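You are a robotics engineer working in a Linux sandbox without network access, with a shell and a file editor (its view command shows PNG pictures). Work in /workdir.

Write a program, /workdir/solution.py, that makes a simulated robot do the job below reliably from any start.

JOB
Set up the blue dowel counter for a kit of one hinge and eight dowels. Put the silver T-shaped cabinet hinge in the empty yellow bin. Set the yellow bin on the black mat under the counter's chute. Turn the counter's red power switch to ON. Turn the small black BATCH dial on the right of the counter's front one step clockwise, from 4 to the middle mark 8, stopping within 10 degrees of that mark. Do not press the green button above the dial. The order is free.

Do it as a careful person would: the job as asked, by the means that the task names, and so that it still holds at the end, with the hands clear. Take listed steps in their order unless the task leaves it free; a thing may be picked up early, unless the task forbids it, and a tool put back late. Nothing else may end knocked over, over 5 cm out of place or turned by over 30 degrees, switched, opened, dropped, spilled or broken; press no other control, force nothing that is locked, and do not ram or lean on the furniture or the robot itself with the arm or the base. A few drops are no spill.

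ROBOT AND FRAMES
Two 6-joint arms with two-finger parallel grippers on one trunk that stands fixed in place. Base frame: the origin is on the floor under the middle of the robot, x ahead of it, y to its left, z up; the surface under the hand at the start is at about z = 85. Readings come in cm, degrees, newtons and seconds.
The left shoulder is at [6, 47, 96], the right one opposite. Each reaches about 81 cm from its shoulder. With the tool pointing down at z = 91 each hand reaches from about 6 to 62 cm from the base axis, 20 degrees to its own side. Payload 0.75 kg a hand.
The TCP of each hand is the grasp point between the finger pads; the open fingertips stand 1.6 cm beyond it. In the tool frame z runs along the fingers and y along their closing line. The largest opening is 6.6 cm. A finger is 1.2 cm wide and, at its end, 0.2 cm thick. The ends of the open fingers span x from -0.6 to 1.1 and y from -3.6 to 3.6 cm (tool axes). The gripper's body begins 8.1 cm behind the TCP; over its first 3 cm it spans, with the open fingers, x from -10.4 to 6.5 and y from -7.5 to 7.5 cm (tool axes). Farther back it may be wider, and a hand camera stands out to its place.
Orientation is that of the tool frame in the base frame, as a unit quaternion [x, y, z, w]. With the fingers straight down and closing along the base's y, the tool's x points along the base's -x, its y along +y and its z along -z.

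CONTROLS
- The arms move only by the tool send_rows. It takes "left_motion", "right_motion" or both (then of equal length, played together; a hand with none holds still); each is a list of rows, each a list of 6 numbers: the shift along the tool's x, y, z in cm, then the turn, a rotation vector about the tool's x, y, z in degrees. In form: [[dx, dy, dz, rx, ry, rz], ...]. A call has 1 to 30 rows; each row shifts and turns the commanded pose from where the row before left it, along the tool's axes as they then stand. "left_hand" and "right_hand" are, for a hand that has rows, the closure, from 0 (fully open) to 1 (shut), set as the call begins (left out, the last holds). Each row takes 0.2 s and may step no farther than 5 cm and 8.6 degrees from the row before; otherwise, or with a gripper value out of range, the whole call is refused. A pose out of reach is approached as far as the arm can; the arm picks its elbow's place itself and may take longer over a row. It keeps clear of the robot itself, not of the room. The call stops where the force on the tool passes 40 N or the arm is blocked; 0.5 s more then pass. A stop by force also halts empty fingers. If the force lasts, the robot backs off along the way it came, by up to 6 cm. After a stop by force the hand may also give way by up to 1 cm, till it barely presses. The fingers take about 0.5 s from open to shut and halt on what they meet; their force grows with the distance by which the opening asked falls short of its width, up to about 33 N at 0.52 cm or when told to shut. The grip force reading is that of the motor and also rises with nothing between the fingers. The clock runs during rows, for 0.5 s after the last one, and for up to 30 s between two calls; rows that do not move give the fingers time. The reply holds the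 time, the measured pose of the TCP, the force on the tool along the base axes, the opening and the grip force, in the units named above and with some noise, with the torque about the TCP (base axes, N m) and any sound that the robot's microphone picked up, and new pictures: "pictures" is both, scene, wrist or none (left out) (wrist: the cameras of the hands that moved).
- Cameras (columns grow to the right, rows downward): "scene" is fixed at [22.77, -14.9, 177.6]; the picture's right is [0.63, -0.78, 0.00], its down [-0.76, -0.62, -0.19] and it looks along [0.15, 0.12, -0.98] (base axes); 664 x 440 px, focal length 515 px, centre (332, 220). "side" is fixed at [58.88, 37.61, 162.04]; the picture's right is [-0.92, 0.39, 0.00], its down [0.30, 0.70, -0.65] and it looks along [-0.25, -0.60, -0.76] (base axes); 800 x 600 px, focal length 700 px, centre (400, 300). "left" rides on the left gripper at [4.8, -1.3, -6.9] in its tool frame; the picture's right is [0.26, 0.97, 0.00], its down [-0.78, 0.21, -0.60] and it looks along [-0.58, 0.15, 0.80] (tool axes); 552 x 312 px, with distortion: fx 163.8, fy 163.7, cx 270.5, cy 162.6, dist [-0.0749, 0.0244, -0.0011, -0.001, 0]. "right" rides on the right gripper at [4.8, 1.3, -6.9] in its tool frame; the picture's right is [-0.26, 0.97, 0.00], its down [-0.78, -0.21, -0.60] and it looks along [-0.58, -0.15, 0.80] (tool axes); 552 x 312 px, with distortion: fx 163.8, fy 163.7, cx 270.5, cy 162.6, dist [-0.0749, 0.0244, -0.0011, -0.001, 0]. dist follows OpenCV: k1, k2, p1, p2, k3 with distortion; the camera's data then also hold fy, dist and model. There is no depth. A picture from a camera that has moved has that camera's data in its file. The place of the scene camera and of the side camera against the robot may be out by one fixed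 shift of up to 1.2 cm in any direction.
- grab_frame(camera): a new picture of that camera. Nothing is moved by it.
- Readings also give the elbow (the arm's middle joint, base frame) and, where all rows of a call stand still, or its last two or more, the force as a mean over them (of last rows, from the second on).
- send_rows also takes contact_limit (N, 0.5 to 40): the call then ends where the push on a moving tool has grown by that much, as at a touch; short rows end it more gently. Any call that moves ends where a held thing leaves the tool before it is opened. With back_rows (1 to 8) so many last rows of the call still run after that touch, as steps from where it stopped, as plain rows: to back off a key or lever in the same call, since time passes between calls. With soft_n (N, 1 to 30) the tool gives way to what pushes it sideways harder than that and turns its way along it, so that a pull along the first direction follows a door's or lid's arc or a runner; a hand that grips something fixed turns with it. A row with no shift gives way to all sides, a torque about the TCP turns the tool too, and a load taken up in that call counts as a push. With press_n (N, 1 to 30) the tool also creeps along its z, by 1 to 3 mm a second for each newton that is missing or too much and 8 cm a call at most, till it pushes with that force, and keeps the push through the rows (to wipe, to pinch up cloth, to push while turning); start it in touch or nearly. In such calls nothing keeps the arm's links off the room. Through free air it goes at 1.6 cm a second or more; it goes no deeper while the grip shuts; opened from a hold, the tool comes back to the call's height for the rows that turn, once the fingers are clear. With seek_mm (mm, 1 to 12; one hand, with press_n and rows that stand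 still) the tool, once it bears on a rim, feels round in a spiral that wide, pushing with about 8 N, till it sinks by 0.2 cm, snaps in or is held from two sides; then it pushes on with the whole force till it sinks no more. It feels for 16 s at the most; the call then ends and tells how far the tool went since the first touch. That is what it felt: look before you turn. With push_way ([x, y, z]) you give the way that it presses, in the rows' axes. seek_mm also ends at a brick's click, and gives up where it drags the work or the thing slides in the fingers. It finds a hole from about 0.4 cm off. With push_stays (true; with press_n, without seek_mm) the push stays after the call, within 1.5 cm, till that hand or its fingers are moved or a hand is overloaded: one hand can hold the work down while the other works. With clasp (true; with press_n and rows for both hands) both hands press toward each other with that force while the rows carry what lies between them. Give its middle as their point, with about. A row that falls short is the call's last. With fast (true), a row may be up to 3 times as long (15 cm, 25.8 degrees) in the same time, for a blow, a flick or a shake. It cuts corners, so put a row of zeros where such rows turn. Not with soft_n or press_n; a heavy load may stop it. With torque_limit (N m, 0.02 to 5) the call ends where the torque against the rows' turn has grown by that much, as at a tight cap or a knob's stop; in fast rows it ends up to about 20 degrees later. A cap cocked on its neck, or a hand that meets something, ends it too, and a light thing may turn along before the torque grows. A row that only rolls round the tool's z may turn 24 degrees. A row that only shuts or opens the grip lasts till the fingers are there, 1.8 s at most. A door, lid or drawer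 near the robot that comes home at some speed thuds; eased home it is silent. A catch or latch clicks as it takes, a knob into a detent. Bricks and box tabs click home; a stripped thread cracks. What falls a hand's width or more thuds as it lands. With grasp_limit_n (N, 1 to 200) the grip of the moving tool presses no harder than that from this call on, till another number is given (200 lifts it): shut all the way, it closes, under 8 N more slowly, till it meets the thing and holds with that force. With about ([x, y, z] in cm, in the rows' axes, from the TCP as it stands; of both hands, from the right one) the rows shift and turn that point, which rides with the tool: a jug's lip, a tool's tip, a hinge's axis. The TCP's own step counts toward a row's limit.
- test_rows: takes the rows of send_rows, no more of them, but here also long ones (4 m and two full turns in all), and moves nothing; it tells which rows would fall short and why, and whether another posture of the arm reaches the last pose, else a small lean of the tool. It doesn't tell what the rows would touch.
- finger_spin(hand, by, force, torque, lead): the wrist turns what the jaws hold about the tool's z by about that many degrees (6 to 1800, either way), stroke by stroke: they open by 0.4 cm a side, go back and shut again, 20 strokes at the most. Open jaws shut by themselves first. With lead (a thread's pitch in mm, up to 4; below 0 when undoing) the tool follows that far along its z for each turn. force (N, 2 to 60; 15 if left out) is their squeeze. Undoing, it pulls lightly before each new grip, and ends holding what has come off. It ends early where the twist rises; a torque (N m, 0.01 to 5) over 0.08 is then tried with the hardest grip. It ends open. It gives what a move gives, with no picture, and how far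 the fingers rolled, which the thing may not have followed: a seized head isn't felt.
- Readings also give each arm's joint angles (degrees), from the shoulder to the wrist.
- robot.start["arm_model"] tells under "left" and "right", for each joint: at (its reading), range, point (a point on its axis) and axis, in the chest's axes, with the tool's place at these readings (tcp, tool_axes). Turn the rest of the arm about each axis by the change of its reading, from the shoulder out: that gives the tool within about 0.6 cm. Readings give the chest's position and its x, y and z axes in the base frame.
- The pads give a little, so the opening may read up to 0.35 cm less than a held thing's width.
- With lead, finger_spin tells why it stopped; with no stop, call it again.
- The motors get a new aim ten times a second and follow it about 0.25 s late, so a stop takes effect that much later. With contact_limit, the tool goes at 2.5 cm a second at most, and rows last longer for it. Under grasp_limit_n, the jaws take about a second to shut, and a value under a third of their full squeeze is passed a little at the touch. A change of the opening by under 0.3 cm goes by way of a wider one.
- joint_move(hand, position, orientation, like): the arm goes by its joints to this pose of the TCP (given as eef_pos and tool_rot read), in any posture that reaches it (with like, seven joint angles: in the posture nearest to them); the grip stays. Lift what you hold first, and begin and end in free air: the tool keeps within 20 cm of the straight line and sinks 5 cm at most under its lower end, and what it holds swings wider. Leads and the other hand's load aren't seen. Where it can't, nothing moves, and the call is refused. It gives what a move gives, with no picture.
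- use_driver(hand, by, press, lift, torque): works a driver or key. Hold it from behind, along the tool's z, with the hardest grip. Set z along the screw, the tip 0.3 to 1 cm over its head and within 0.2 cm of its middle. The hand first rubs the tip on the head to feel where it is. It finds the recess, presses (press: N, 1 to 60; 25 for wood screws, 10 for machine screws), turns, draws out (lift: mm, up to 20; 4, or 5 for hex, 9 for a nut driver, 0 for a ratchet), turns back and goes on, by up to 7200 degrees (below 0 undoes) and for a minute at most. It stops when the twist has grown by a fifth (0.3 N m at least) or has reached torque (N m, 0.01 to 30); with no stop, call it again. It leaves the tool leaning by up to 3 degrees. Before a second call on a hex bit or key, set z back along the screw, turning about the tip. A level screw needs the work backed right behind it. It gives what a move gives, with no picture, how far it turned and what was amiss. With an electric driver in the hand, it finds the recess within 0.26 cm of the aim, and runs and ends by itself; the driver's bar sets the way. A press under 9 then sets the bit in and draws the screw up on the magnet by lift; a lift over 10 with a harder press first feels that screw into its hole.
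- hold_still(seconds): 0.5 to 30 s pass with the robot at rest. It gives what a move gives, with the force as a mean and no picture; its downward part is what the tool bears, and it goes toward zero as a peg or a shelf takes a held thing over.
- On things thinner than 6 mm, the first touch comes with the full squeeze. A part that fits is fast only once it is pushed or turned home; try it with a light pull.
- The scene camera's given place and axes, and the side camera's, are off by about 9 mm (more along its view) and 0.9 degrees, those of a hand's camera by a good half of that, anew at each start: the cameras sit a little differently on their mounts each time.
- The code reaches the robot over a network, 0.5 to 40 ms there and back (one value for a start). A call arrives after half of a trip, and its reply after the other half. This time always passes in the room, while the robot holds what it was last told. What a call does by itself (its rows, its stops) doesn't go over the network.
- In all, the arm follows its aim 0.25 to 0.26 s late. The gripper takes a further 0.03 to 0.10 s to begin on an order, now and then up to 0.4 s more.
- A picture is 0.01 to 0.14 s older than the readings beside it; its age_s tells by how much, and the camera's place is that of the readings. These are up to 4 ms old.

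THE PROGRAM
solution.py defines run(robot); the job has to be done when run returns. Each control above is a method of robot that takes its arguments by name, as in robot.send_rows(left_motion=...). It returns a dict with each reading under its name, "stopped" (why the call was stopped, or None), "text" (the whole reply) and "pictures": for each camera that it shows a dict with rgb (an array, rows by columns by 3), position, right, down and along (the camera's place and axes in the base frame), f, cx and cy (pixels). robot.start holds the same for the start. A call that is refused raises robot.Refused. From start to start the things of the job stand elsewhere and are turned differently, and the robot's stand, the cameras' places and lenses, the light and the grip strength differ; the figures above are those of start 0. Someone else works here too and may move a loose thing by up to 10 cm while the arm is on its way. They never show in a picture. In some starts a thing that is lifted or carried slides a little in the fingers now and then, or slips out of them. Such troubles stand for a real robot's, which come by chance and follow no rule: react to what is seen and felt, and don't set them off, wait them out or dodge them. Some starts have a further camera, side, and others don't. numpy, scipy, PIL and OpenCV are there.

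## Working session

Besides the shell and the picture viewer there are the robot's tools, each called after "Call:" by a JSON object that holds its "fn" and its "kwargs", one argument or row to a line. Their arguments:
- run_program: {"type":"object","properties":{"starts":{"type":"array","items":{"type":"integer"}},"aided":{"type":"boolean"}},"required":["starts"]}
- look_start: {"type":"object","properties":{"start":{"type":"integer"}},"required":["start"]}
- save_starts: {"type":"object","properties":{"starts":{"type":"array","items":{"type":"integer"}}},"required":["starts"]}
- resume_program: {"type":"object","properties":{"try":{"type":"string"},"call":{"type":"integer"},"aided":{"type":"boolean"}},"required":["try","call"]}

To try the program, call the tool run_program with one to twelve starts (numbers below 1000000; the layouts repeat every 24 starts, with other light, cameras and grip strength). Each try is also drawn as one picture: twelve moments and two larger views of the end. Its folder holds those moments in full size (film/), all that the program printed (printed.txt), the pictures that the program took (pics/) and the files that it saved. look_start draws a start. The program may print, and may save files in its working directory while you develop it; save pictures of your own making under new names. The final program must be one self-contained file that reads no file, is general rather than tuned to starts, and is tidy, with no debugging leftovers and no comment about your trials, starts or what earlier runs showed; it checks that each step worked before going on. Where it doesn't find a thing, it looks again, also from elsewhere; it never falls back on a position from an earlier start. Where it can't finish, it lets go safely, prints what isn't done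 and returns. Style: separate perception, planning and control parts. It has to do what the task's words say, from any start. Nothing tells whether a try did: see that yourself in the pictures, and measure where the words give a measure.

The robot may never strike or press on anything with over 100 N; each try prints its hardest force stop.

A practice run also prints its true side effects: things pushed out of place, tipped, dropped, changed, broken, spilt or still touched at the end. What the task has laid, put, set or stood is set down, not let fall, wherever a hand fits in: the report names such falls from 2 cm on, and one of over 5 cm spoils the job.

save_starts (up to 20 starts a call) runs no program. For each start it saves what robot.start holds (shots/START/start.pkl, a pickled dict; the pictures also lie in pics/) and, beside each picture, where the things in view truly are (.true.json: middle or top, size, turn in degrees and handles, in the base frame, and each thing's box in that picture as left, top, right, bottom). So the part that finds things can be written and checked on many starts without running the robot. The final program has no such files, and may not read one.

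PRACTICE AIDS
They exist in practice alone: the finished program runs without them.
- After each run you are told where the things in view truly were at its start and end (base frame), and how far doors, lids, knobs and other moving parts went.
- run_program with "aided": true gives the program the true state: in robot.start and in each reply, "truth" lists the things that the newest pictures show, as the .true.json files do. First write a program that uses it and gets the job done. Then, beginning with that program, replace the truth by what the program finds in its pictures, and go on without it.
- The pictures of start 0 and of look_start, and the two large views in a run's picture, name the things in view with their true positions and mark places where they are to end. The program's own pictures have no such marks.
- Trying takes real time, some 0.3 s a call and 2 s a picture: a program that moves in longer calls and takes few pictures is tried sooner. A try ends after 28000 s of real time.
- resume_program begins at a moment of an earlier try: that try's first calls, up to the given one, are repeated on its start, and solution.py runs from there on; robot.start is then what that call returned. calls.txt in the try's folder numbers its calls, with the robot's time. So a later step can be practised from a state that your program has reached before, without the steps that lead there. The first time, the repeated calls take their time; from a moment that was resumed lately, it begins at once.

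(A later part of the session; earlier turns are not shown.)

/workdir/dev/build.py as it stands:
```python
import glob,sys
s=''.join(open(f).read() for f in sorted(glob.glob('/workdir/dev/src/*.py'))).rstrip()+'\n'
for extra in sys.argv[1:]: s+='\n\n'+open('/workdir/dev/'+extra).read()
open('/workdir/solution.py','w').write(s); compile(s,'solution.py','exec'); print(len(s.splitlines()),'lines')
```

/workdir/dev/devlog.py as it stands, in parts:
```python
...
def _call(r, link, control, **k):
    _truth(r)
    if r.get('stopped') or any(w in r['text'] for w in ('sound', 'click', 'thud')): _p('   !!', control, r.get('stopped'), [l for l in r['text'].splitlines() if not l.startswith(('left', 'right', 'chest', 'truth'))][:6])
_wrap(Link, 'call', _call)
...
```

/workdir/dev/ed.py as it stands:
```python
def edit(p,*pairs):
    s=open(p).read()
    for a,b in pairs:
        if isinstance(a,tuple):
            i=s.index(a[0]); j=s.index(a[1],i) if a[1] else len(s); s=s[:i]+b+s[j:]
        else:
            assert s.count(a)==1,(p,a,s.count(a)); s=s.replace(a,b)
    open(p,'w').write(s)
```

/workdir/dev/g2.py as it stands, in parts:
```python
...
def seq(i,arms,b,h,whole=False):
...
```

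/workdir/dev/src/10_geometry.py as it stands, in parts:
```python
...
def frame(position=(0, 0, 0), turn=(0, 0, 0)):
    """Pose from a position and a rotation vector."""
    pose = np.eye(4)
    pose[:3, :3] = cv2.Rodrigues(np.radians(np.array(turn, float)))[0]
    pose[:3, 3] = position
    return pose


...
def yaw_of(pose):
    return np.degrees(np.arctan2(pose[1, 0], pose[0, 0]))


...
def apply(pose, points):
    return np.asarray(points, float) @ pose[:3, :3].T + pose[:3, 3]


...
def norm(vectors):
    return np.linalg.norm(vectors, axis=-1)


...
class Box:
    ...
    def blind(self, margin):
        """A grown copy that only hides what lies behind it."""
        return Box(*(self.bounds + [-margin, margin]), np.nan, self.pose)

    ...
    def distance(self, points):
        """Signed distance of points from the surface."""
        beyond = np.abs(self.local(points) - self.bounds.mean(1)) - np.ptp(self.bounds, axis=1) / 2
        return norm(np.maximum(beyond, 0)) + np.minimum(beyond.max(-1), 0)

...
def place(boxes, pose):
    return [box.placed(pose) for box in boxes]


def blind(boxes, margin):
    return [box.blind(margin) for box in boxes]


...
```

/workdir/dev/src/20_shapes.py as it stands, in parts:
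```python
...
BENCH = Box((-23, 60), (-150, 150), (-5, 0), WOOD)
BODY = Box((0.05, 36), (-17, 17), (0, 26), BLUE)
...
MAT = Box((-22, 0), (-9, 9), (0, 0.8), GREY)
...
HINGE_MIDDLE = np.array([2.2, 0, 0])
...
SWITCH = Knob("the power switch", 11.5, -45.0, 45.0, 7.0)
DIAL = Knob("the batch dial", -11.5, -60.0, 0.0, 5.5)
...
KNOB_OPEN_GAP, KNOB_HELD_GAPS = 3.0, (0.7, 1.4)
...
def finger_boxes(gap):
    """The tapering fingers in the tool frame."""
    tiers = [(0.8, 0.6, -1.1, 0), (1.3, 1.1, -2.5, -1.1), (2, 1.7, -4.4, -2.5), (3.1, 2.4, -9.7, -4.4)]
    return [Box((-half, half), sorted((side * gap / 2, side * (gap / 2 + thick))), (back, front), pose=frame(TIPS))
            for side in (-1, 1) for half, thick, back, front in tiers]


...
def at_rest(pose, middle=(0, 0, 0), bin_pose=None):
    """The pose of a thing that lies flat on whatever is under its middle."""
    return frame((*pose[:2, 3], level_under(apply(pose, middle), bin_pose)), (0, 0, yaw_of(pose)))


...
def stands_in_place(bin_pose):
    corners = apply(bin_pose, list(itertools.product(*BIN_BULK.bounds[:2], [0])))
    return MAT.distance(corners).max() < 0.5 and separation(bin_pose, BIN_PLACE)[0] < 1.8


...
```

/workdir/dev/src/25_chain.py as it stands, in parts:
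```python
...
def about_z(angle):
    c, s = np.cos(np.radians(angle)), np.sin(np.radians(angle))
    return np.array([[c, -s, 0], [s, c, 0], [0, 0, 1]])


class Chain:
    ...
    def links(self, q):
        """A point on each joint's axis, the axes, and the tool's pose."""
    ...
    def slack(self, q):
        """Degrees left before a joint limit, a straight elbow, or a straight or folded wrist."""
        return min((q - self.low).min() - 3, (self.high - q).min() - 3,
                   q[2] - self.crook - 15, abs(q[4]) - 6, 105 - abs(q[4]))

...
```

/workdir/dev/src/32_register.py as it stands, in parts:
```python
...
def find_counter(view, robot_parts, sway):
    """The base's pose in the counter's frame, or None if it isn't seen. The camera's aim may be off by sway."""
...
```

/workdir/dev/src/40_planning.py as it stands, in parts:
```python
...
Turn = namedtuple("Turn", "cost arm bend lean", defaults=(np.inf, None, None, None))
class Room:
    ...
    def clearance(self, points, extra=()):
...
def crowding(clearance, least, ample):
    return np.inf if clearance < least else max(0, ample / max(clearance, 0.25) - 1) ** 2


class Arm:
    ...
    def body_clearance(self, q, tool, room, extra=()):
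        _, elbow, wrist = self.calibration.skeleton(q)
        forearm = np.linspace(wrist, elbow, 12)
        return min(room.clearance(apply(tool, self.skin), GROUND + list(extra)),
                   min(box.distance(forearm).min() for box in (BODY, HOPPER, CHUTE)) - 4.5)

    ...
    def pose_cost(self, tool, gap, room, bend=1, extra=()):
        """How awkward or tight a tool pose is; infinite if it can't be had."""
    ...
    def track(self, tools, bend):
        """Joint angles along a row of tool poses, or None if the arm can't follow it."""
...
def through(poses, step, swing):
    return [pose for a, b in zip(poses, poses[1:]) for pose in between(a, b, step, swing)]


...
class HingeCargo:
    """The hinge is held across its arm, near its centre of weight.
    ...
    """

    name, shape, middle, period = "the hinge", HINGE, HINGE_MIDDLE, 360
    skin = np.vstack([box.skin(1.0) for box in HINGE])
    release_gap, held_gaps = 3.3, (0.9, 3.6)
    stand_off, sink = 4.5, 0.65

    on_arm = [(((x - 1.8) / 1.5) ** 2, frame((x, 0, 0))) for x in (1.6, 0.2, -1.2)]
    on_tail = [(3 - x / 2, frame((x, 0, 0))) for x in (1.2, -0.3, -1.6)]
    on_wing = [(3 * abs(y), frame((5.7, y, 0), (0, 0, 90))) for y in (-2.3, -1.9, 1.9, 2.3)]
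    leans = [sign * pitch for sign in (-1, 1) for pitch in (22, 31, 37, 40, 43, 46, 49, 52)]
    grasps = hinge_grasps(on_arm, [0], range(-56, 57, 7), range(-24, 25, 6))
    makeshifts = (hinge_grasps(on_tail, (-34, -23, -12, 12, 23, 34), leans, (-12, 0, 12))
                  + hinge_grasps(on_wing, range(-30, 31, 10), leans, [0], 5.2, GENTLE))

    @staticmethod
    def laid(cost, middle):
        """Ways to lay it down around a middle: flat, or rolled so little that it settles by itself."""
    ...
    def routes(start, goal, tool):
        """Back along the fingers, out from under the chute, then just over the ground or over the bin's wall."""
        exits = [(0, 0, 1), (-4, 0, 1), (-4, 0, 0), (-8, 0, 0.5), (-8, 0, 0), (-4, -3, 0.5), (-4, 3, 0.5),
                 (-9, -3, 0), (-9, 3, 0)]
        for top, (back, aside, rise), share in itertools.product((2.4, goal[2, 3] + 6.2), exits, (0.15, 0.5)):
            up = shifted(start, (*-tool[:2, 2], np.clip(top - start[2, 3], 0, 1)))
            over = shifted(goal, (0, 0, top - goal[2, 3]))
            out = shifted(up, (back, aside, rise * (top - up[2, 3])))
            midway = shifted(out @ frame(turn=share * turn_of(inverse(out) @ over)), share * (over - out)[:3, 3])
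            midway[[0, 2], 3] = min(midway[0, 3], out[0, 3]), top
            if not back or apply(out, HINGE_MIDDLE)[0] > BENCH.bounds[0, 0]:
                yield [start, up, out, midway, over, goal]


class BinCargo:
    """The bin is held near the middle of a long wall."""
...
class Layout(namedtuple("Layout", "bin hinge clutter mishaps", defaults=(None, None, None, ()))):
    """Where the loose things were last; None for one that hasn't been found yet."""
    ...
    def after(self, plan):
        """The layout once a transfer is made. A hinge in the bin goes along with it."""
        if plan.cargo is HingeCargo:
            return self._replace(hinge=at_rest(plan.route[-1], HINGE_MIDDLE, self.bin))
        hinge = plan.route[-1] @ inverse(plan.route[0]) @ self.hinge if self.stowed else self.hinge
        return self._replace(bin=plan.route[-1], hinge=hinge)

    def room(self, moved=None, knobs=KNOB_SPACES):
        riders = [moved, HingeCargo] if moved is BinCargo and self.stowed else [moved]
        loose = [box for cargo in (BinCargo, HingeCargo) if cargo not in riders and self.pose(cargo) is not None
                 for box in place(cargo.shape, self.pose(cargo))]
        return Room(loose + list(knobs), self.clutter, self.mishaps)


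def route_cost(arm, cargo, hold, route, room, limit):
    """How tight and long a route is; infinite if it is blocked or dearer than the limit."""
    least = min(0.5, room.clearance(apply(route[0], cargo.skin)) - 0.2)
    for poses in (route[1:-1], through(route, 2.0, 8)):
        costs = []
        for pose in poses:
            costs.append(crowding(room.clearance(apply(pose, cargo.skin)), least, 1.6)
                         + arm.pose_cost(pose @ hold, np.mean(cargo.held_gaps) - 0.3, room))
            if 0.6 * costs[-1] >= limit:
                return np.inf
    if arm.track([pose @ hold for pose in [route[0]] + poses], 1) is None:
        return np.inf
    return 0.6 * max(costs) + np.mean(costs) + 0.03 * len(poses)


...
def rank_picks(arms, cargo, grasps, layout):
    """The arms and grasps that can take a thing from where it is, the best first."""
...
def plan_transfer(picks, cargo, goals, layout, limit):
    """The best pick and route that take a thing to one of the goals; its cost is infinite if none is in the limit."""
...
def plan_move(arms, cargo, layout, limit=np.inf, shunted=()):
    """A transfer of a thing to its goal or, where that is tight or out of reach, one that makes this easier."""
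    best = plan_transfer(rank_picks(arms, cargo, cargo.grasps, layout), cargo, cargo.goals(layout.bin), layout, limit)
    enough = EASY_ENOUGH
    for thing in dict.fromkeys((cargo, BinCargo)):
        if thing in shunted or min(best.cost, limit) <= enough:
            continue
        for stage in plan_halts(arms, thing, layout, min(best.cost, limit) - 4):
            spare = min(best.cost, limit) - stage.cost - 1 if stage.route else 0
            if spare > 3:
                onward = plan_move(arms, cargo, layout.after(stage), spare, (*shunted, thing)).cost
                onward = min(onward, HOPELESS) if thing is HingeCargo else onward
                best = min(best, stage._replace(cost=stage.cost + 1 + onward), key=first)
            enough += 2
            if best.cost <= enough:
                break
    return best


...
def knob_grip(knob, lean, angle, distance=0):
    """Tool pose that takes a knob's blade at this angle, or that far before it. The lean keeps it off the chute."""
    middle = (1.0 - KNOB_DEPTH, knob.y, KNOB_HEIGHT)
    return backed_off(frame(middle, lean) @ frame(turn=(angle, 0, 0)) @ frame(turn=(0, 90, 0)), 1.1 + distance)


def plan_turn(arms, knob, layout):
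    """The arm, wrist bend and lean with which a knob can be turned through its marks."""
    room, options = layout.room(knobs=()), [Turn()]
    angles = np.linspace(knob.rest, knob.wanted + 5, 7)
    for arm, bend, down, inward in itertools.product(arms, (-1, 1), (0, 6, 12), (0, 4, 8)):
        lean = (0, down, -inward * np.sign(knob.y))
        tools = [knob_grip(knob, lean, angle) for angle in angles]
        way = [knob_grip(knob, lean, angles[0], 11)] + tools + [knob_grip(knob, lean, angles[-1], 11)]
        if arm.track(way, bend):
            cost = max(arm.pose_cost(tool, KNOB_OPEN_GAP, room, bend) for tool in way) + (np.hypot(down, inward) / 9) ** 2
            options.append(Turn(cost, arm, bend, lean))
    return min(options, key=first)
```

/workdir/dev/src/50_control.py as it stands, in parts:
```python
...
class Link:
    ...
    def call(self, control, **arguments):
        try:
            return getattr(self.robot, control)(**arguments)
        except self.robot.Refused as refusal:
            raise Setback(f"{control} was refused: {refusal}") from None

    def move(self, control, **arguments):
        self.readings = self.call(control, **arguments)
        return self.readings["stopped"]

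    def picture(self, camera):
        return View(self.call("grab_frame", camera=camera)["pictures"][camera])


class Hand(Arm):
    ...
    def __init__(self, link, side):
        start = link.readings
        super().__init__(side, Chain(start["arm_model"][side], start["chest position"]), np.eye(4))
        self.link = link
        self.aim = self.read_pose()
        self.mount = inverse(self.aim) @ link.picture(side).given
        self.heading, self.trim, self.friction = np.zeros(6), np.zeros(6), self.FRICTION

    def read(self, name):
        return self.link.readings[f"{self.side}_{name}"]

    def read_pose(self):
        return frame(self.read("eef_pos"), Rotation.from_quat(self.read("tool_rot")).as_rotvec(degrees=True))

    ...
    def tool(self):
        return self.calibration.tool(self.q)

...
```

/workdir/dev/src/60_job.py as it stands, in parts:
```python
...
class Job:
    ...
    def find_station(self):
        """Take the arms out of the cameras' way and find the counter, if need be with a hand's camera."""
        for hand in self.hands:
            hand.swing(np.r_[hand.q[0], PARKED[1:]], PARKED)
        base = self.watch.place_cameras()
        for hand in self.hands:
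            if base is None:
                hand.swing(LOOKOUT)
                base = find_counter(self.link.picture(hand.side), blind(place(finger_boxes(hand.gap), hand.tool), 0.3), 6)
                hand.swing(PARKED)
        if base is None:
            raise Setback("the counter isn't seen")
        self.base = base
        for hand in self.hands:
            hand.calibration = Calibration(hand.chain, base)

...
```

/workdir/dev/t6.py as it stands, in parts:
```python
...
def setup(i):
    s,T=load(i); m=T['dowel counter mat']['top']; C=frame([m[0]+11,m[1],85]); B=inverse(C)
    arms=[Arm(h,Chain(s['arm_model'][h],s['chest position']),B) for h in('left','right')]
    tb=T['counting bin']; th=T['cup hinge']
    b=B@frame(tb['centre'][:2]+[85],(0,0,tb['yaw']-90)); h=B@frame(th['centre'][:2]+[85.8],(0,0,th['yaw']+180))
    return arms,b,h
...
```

```bash
cd /workdir/dev; python build.py; cat > g6.py <<'E'
from g2 import *
arms,b,_=setup(19); h=frame((-16,.5,.8),(0,0,106)); L=Layout(b,h)
picks=[p for p in rank_picks(arms[1:],HingeCargo,HingeCargo.makeshifts,L) if p[2].squeeze<9 and norm(p[2].tool[:3,2]-[.69,.19,-.69])<.04]
p=plan_transfer(picks,HingeCargo,[(0,frame((-6.41,-3.31,.8),(0,0,150)))],L,60); print(p.cost,[r[:3,3].round(1) for r in p.route])
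T=[x@p.grasp.hold for x in through(p.route,2,8)]
for t,q in zip(T,p.arm.track(T,1)): print(t[:3,3].round(1),q.round(0),round(p.arm.chain.slack(q)),p.arm.chain.links(q)[0][3].round(0))
E
python g6.py
```

```text
1730 linesTraceback (most recent call last):
  File "/workdir/dev/g6.py", line 4, in <module>
    p=plan_transfer(picks,HingeCargo,[(0,frame((-6.41,-3.31,.8),(0,0,150)))],L,60); print(p.cost,[r[:3,3].round(1) for r in p.route])
                                                                                                                            ^^^^^^^
TypeError: 'NoneType' object is not iterable
```

```bash
cd /workdir/dev; export OMP_NUM_THREADS=1 OPENBLAS_NUM_THREADS=1; for f in ../runs/01[35]*/dev.txt; do grep -A1 "grip 0 gap 2\.[2-9]" $f | grep -v "^--" | paste - - | awk '{printf "%s/%s%s ", $5, $7, ($0 ~ /!!/ ? "LOST" : "")}'; done; echo; cat > e.py <<'E'
from ed import edit
edit('src/25_chain.py',('abs(q[4]) - 6,','1.5 * (abs(q[4]) - 14),'))
edit('src/40_planning.py',
('''            if not back or apply(out, HINGE_MIDDLE)[0] > BENCH.bounds[0, 0]:
                yield [start, up, out, midway, over, goal]
''','''            yield [start, up, out, midway, over, goal]
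'''),
('''    """How tight and long a route is; infinite if it is blocked or dearer than the limit."""
''','''    """How tight, long and near the bench's edge a route is; infinite if it is blocked or dearer than the limit."""
'''),
('''            costs.append(crowding(room.clearance(apply(pose, cargo.skin)), least, 1.6)
''','''            brink = max(0, BENCH.bounds[0, 0] + 5 - apply(pose, cargo.middle)[0]) ** 2 / 2
            costs.append(brink + crowding(room.clearance(apply(pose, cargo.skin)), least, 1.6)
'''))
edit('src/50_control.py',
('''        self.readings = self.call(control, **arguments)
        return self.readings["stopped"]
''','''        """Make a move. Gives why it ended early, or None."""
        self.readings = self.call(control, **arguments)
        return self.readings["stopped"] or ("out of reach" if "out of reach" in self.readings["text"] else None)
'''))
edit('devlog.py',("('sound', 'click', 'thud')","('sound', 'click', 'thud', 'reach', 'short')"),("if not l.startswith(('left', 'right', 'chest', 'truth'))","if not l.startswith(('left_', 'right_', 'chest', 'truth', 'left joints', 'right joints'))"))
E
python e.py; python build.py; cat > t7.py <<'E'
from t6 import *
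for i in range(int(sys.argv[1]),24,2):
    arms,b,h=setup(i); L=Layout(b,h); o=f'{i}'; t0=time.time()
    def kn(k):
        p=plan_turn(arms,k,L)
        if p.arm is None: return ' NONE'
        Q=np.array(p.arm.track(through([knob_grip(k,p.lean,k.rest,11),knob_grip(k,p.lean,k.rest),knob_grip(k,p.lean,k.wanted),knob_grip(k,p.lean,k.wanted,11)],1,10),p.bend))
        return f' | K{p.arm.side[0]} c{p.cost:.1f} w{np.abs(Q[:,4]).min():.0f}'
    o+=kn(DIAL)
    for k in range(7):
        c=HingeCargo if not L.stowed else BinCargo if not stands_in_place(L.bin) else None
        if c is None: break
        p=plan_move(arms,c,L)
        if p.arm is None: o+=' NONE'; break
        R=through(p.route,1.2,4); Q=np.array(p.arm.track([x@p.grasp.hold for x in R],1)); room=L.room(p.cargo)
        o+=f' | {p.cargo.name[4]}{p.arm.side[0]} c{p.cost:.1f} gap{p.grasp.gap:.1f} w{Q[:,4].min():.0f} dq{np.abs(np.diff(Q,axis=0)).max():.0f} x{min(apply(x,p.cargo.middle)[0] for x in R):.0f} cl{min(p.arm.body_clearance(q,x@p.grasp.hold,room) for q,x in zip(Q,R)):.1f}'
        L=L.after(p)
    print(o+kn(SWITCH),f'{time.time()-t0:.0f}s',flush=True)
E
python t7.py 0 > o0.txt & python t7.py 1 > o1.txt; wait; cat o0.txt o1.txt
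```

```text
2.36/6.4 2.62/6.3 2.36/6.7 2.36/5.3 2.35/7.1 2.37/5.3 2.45/5.7 2.36/6.8 2.43/6.7 2.66/5.8 2.62/6.6 2.47/5.8 2.36/7.3 2.45/6.2 2.38/5.8 2.38/6.7 2.48/6.3LOST 2.34/7.9 2.35/7.9 2.35/6.3LOST 2.44/8.3 2.49/6.7 2.55/8.8 2.21/5.4LOST 
1731 lines
0 | Kr c1.8 w57 | hl c7.8 gap3.8 w37 dq4 x-19 cl1.9 | br c7.0 gap4.2 w33 dq7 x-16 cl3.1 | Kr c2.0 w70 8s
2 | Kr c1.8 w57 | hr c7.3 gap3.8 w58 dq5 x-16 cl2.0 | bl c3.9 gap4.2 w63 dq5 x-15 cl3.9 | br c1.5 gap4.2 w29 dq3 x-16 cl2.3 | Kr c1.9 w69 3s
4 | Kr c1.8 w51 | hl c3.4 gap3.8 w37 dq3 x-17 cl2.8 | bl c1.5 gap4.2 w30 dq4 x-17 cl2.3 | Kl c1.9 w51 2s
6 | Kr c1.8 w46 | bl c12.1 gap4.2 w73 dq5 x-18 cl8.0 | hr c7.7 gap3.8 w44 dq4 x-18 cl2.7 | hl c1.8 gap3.8 w42 dq5 x-18 cl2.8 | bl c4.1 gap4.2 w61 dq4 x-15 cl8.0 | br c2.0 gap4.2 w31 dq5 x-15 cl2.2 | Kr c10.6 w56 62s
8 | Kr c1.8 w51 | hl c4.3 gap3.8 w44 dq4 x-18 cl2.0 | bl c8.3 gap4.2 w36 dq9 x-14 cl1.3 | Kl c1.9 w51 8s
10 | Kr c1.8 w51 | hl c7.8 gap3.8 w30 dq4 x-19 cl1.9 | bl c8.0 gap4.2 w37 dq9 x-14 cl1.3 | Kl c1.9 w51 4s
12 | Kr c1.8 w57 | hl c2.9 gap3.8 w68 dq3 x-19 cl3.2 | bl c3.9 gap4.2 w64 dq4 x-13 cl2.1 | Kl c1.9 w56 4s
14 | Kr c1.8 w57 | hl c7.6 gap3.8 w33 dq4 x-19 cl1.9 | bl c3.9 gap4.2 w71 dq4 x-15 cl8.0 | br c1.5 gap4.2 w34 dq4 x-16 cl2.3 | Kr c2.0 w70 7s
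16 | Kr c1.8 w51 | hl c4.3 gap3.8 w57 dq2 x-18 cl2.3 | bl c1.9 gap4.2 w51 dq3 x-12 cl2.3 | Kl c1.9 w51 1s
18 | Kr c1.8 w45 | hr c8.0 gap3.8 w31 dq5 x-18 cl2.4 | hl c4.1 gap3.8 w59 dq3 x-18 cl3.6 | bl c7.5 gap4.2 w69 dq5 x-18 cl7.9 | bl c4.9 gap4.2 w31 dq6 x-15 cl3.1 | Kl c1.9 w44 7s
20 | Kr c1.8 w52 | hr c7.7 gap3.8 w28 dq4 x-18 cl2.9 | hl c3.1 gap3.8 w50 dq4 x-18 cl2.8 | br c4.6 gap4.2 w37 dq7 x-16 cl3.1 | Kl c2.0 w50 7s
22 | Kr c1.8 w57 | hr c7.5 gap3.8 w28 dq10 x-18 cl2.2 | hl c2.2 gap3.8 w58 dq3 x-18 cl2.9 | bl c8.1 gap4.2 w33 dq4 x-14 cl1.2 | Kl c1.9 w56 7s
1 | Kr c1.8 w57 | hr c10.7 gap4.3 w51 dq3 x-18 cl2.6 | hl c1.9 gap3.8 w38 dq4 x-18 cl2.9 | bl c2.5 gap4.2 w32 dq4 x-12 cl2.1 | Kl c1.9 w56 6s
3 | Kr c1.8 w57 | hl c13.6 gap5.7 w36 dq7 x-18 cl2.9 | hl c4.0 gap3.8 w60 dq2 x-18 cl2.1 | bl c8.1 gap4.2 w72 dq4 x-14 cl1.9 | Kl c1.9 w56 9s
5 | Kr c1.8 w57 | hl c5.0 gap3.8 w47 dq3 x-17 cl2.6 | bl c8.1 gap4.2 w35 dq9 x-14 cl1.3 | Kl c1.9 w56 5s
7 | Kr c1.8 w57 | hl c7.8 gap3.8 w43 dq4 x-18 cl2.0 | br c2.7 gap4.2 w33 dq4 x-16 cl2.2 | Kr c2.0 w70 5s
9 | Kr c1.8 w57 | hl c5.5 gap3.8 w40 dq4 x-19 cl1.9 | bl c1.4 gap4.2 w36 dq4 x-15 cl2.3 | Kl c1.9 w56 3s
11 | Kr c1.8 w56 | hl c4.7 gap3.8 w46 dq5 x-20 cl2.0 | bl c8.0 gap4.2 w30 dq5 x-14 cl1.2 | Kl c1.9 w57 7s
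13 | Kr c1.8 w57 | hr c4.0 gap3.8 w44 dq3 x-18 cl2.2 | hl c1.6 gap3.8 w49 dq4 x-18 cl3.7 | bl c1.8 gap4.2 w40 dq3 x-14 cl2.3 | Kl c1.9 w56 4s
15 | Kr c1.8 w57 | hl c6.9 gap3.8 w45 dq4 x-21 cl3.1 | bl c7.7 gap4.2 w32 dq7 x-14 cl1.3 | Kl c1.9 w56 7s
17 | Kr c1.8 w56 | hl c2.8 gap3.8 w43 dq3 x-17 cl1.8 | bl c2.9 gap4.2 w45 dq4 x-17 cl2.3 | Kl c1.9 w57 2s
19 | Kr c1.8 w57 | hr c10.9 gap3.8 w41 dq5 x-21 cl1.1 | br c2.8 gap4.2 w28 dq2 x-16 cl2.2 | Kr c1.9 w68 17s
21 | Kr c1.8 w57 | hl c6.1 gap3.8 w38 dq4 x-19 cl2.1 | bl c6.1 gap4.2 w64 dq5 x-19 cl2.1 | Kl c1.9 w56 5s
23 | Kr c1.8 w51 | hr c13.8 gap3.8 w39 dq7 x-18 cl1.9 | hl c3.8 gap3.8 w57 dq2 x-18 cl2.2 | bl c9.9 gap4.2 w53 dq5 x-16 cl3.5 | bl c1.4 gap4.2 w29 dq4 x-15 cl2.3 | Kl c1.9 w51 18s
```

```bash
cd /workdir/dev; export OMP_NUM_THREADS=1 OPENBLAS_NUM_THREADS=1; cat > e.py <<'E'
from ed import edit
edit('src/40_planning.py',('on_tail = [(3 - x / 2,','on_tail = [(8 - x / 2,'),('on_wing = [(3 * abs(y),','on_wing = [(5.5 * abs(y),'))
E
python e.py; python build.py; cat > g7.py <<'E'
from g2 import *
rng=np.random.default_rng(5); C=[]
while len(C)<48:
    i=len(C)%24; arms,b,h=setup(i)
    p=frame(b[:3,3]+about_z(rng.uniform(0,360))@[rng.uniform(6,10),0,0],(0,0,yaw_of(b)+rng.uniform(-90,90)))
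    sk=apply(p,BinCargo.skin)
    if min(BODY.distance(sk).min(),MAT.distance(sk).min())<.5 or sk[:,0].min()<-24: continue
    C.append((i,arms,p,at_rest(p@frame(-HINGE_MIDDLE),HINGE_MIDDLE,p)))
for c in C[int(sys.argv[1])::2]:
    w,o=seq(*c,whole=True); print(o if w>15 else 'easy',end='\n' if w>15 else ' ',flush=True)
E
time (python g7.py 0 > o0.txt & python g7.py 1 > o1.txt; wait); cat o0.txt o1.txt
```

```text
1731 lines
easy easy easy 6 [-9.5 29. ] -61 | NONE 2s
easy easy easy easy easy easy easy easy easy easy easy 6 [-10.5  23.6] -107 | b r c20.9 g0.8 t45 r0 clr 1.0/1.7/2.1 el 47/94 to [-11.   0.] 3s
easy easy easy easy easy easy easy easy easy easy easy easy easy easy easy easy easy easy easy easy easy easy easy easy easy easy easy easy easy easy easy easy 
real	0m34.569s
user	1m7.744s
sys	0m0.272s
```

```bash
cd /workdir/dev; export OMP_NUM_THREADS=1 OPENBLAS_NUM_THREADS=1; cat > e.py <<'E'
from ed import edit
edit('src/40_planning.py',('HOPELESS) if thing is HingeCargo else','HOPELESS) if thing is cargo else'))
E
python e.py; python build.py; cat > g8.py <<'E'
from g2 import *
arms,b,h=setup(6)
for p in [frame((-9.5,29,0),(0,0,-61)),frame((-10.5,23.6,0),(0,0,-107))]:
    print(seq(6,arms,p,at_rest(p@frame(-HINGE_MIDDLE),HINGE_MIDDLE,p),whole=True)[1])
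for i in (1,3,19,23):
    print(seq(i,*setup(i),whole=True)[1])
E
python g8.py; awk 'length>120{print FILENAME":"FNR": "length}' src/*.py; python -m pyflakes ../solution.py 2>&1 | head; cat src/31_fingers.py src/32_register.py src/36_calibration.py; cat build.py
```

```text
1731 lines
6 [-9.5 29. ] -61 | b l c53.9 g0.2 t20 r0 clr 7.7/7.7/7.7 el 73/60 to [-15.  20.] | b l c8.3 g0.2 t25 r0 clr 6.0/6.0/6.9 el 60/64 to [-11.  20.] | b r c5.2 g0.6 t40 r-0 clr 3.1/3.1/3.2 el 49/100 to [-11.   0.] 3s
6 [-10.5  23.6] -107 | b r c21.3 g0.8 t45 r0 clr 1.0/1.7/2.1 el 47/94 to [-11.   0.] 3s
1 [-11.9  25.5] 168 | h r c15.7 g9.1 t39 r-12 clr 2.0/2.2/2.9 el 92/77 to [-16.   4.] | h l c1.9 g0.2 t21 r0 clr 3.0/2.9/3.7 el 63/107 to [-10.  25.] | b l c2.5 g1.0 t25 r0 clr 7.3/2.1/2.1 el 120/64 to [-11.   0.] 10s
3 [-8.  24.7] -89 | h r c15.5 g5.3 t37 r-12 clr 1.8/2.2/4.2 el 102/86 to [-20.   4.] | h l c2.2 g0.3 t15 r6 clr 3.8/3.6/4.3 el 65/90 to [-10.  24.] | b l c8.1 g3.2 t15 r0 clr 3.3/1.9/1.9 el 73/58 to [-11.   0.] 14s
19 [-11.7  20.8] 20 | h r c10.9 g0.3 t15 r-6 clr 2.7/1.0/2.5 el 116/64 to [-11.  23.] | b r c2.8 g1.1 t30 r-0 clr 2.2/2.2/3.0 el 98/128 to [-11.   0.] 21s
23 [-10.1  21.1] -65 | h r c13.8 g3.2 t33 r-18 clr 2.7/1.9/1.9 el 80/62 to [-17.   6.] | h l c3.8 g1.7 t18 r18 clr 1.9/2.1/3.4 el 73/70 to [-10.  23.] | b l c9.9 g0.1 t15 r0 clr 7.1/3.5/3.5 el 95/80 to [-15.  20.] | b l c1.4 g0.5 t35 r-0 clr 4.5/2.3/2.4 el 121/75 to [-11.   0.] 22s
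src/40_planning.py:451: 122
src/60_job.py:113: 122
python3.13: No module named pyflakes
def fit_mount(views, mount, gap):
    """The hand camera's true pose in the tool frame, from the outline of the fingertips in its pictures."""
    points, along = [], []
    for side in (-1, 1):
        corners = np.array([(1.05, 0.95, -2.5), (0.44, 0.07, 0), (-0.44, 0.04, 0), (-1.77, 0.4, -4)])
        corners = (corners + [0, gap / 2, 0]) * [1, side, 1] + TIPS
        for a, b in zip(corners, corners[1:]):
            points += list(np.linspace(a, b, 14)[2:-2])
            along += [side * (b - a) / norm(b - a)] * 10
    points, along = np.array(points), np.array(along)
    for view in views:
        view.pose = mount

    def sights(pose):
        return [(view, np.clip(view.grey, 45, 200), apply(pose, points), along) for view in views]

    fits = [fit_outline(sights, np.eye(4), frame(shift), (0.5, 0.5, 0.6, 0, 0, 0), (10, 6, 4, 2))
            for shift in itertools.product((-0.7, 0, 0.7), repeat=3)]
    fit = max(fits, key=lambda f: f.count)
    return fit._replace(pose=inverse(fit.pose) @ mount)


def tone_marks(view):
    """Visible points of the counter and the bench before it, their tones, and weights that balance the tones."""
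    front = np.array(list(itertools.product([0], np.arange(-16, 16.1, 1.3), np.arange(1.5, 26, 1.3))))
    bench = np.array(list(itertools.product(np.arange(-21, 0, 2), np.arange(-16, 17, 2), [0.8])))
    points = np.vstack([front, bench])
    tones = cast(view.eye, view.rays(points)[0], STATION + view.screens)[1]
    keep = np.isfinite(tones)
    _, kind, counts = np.unique((tones + (points[:, 0] < 0))[keep], return_inverse=True, return_counts=True)
    return points[keep], tones[keep], 1 / (counts[kind] + 30.0)


def tone_match(view, points, tones, weights):
    """How well the picture has the expected tones at the points, from -1 to 1."""
    pixels = view.project(points)
    match = np.clip(2 - np.abs(sample(view.warmth, pixels) - tones) / 0.07, -1, 1)
    return (match * view.shows(pixels)) @ weights / (weights.sum() + 1e-9)


def register(view, doubt, swing):
    """Correct the view's pose by the counter's landmarks; swing is how far off its aim may be."""
    guess = view.pose
    points, tones, weights = tone_marks(view)
    aims = np.linspace(-swing, swing, 13)
    turns = np.array(list(itertools.product(aims, aims, aims[::3])))
    moved = np.array([apply(guess @ frame(turn=turn) @ inverse(guess), points) for turn in turns])
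    turn = turns[(tone_match(view, moved, tones, weights) - 0.002 * norm(turns)).argmax()]
    image = view.rgb[..., 0] - view.rgb[..., 2]

    # The body that is fitted is the room, as seen from a camera that stays at the guess.
    def sights(pose):
        motion = pose @ inverse(guess)
        view.pose = inverse(motion) @ guess
        points, along = outline(view, LANDMARKS, BACKDROP + view.screens)
        view.pose = guess
        return [(view, image, apply(motion, points), along @ motion[:3, :3].T)]

    fits = [fit_outline(sights, guess, start, doubt, (12, 9, 6, 4, 3, 2))
            for start in (guess, guess @ frame(turn=turn))]
    fit = max(fits, key=lambda f: f.count)
    view.pose = guess @ inverse(fit.pose) @ guess
    return fit


def find_counter(view, robot_parts, sway):
    """The base's pose in the counter's frame, or None if it isn't seen. The camera's aim may be off by sway."""
    stands = [frame((x, y, BENCH_HEIGHT), (0, 0, yaw))
              for x in np.arange(40, 85, 1.5) for y in np.arange(-45, 45, 1.5) for yaw in (0, -12, 12)]
    stand = stands[len(stands) // 2]
    for _ in range(2):
        view.pose, view.screens = inverse(stand) @ view.given, []
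        points, tones, weights = tone_marks(view)
        view.pose = view.given
        match = np.concatenate([tone_match(view, np.array([apply(s, points) for s in stands[k:k + 500]]),
                                           tones, weights) for k in range(0, len(stands), 500)])
        stand = stands[match.argmax()]
        stands = [stand @ frame((x, y, 0), (0, 0, yaw))
                  for x in np.arange(-4, 4.1, 0.8) for y in np.arange(-4, 4.1, 0.8) for yaw in range(-12, 13, 3)]
    view.pose, view.screens = inverse(stand) @ view.given, place(robot_parts, inverse(stand))
    fit = register(view, (4, 4, 2, sway, sway, sway + 1.2), 1.5 * sway)
    base = view.pose @ inverse(view.given)
    if fit.support < 0.55 or fit.count < 90 or base[2, 2] < np.cos(np.radians(1.5 + 2 * sway)):
        return None
    origin = apply(inverse(base), (0, 0, 0))
    return inverse(frame((origin[0], origin[1], BENCH_HEIGHT), (0, 0, -yaw_of(base))))


class Calibration:
    """Kalman filter for where an arm's tool truly is at given joint readings.

    Its state is the base's shift and yaw, an offset for each joint, and a small rest that only holds nearby.
    """

    DOUBT = np.array([1.5, 1.5, 0.4, 0.7] + [1.5, 0.8, 1.0, 4.0, 3.0, 4.0] + [0.2] * 3 + [0.5] * 3)

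    def __init__(self, chain, base):
        self.chain, self.base = chain, base
        self.state = np.zeros(16)
        self.covariance = np.diag(self.DOUBT ** 2)
        self.sightings = []

    @property
    def ready(self):
        return len(self.sightings) >= 2

    def parts(self, state):
        base = frame(state[:3], (0, 0, state[3])) @ self.base
        return base, state[4:10], frame(state[10:13], state[13:])

    def tool(self, q, nudge=0):
        base, offsets, rest = self.parts(self.state + nudge)
        return base @ self.chain.tool(q + offsets) @ rest

    def skeleton(self, q):
        """Shoulder, elbow and wrist."""
        base, offsets, _ = self.parts(self.state)
        return apply(base, self.chain.links(q + offsets)[0][1:4])

    def joints(self, tool, bend):
        base, offsets, rest = self.parts(self.state)
        q = self.chain.solve(inverse(base) @ tool @ inverse(rest), bend)
        return None if q is None else q - offsets

    def learn(self, q, mount, camera, covariance):
        """Take in a measured pose of the hand camera, unless it is implausible."""
        def miss(pose):
            change = inverse(self.tool(q) @ mount) @ pose
            return np.r_[change[:3, 3], turn_of(change)]

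        distance, angle = separation(self.sightings[-1], camera) if self.sightings else (0, 0)
        kept = np.r_[np.ones(10), np.full(6, np.exp(-distance / 20 - angle / 60))]
        self.state = self.state * kept
        self.covariance = self.covariance * np.outer(kept, kept) + np.diag((1 - kept ** 2) * self.DOUBT ** 2)
        slopes = np.column_stack([100 * miss(self.tool(q, nudge) @ mount) for nudge in 0.01 * np.eye(16)])
        weight = np.linalg.inv(slopes @ self.covariance @ slopes.T + covariance)
        surprise = miss(camera)
        if surprise @ weight @ surprise > 45:
            return False
        gain = self.covariance @ slopes.T @ weight
        self.state = self.state + gain @ surprise
        self.covariance = self.covariance - gain @ slopes @ self.covariance
        self.sightings.append(camera)
        return True


import glob,sys
s=''.join(open(f).read() for f in sorted(glob.glob('/workdir/dev/src/*.py'))).rstrip()+'\n'
for extra in sys.argv[1:]: s+='\n\n'+open('/workdir/dev/'+extra).read()
open('/workdir/solution.py','w').write(s); compile(s,'solution.py','exec'); print(len(s.splitlines()),'lines')
```

```bash
cd /workdir/dev; cat > e.py <<'E'
from ed import edit
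edit('src/40_planning.py',
('''            cost = max(arm.pose_cost(tool, KNOB_OPEN_GAP, room, bend) for tool in way) + (np.hypot(down, inward) / 9) ** 2
            options.append(Turn(cost, arm, bend, lean))
''','''            cost = max(arm.pose_cost(tool, KNOB_OPEN_GAP, room, bend) for tool in way)
            options.append(Turn(cost + (norm(lean) / 9) ** 2, arm, bend, lean))
'''))
edit('src/60_job.py',
('''                base = find_counter(self.link.picture(hand.side), blind(place(finger_boxes(hand.gap), hand.tool), 0.3), 6)
''','''                fingers = blind(place(finger_boxes(hand.gap), hand.tool), 0.3)
                base = find_counter(self.link.picture(hand.side), fingers, 6)
'''))
edit('src/50_control.py',
('''        self.aim = self.read_pose()
''','''        self.aim = frame(self.read("eef_pos"), Rotation.from_quat(self.read("tool_rot")).as_rotvec(degrees=True))
'''),
(('    def read_pose','    @property\n    def q'),''))
E
python e.py; python build.py devlog.py
```

```text
1796 lines
```

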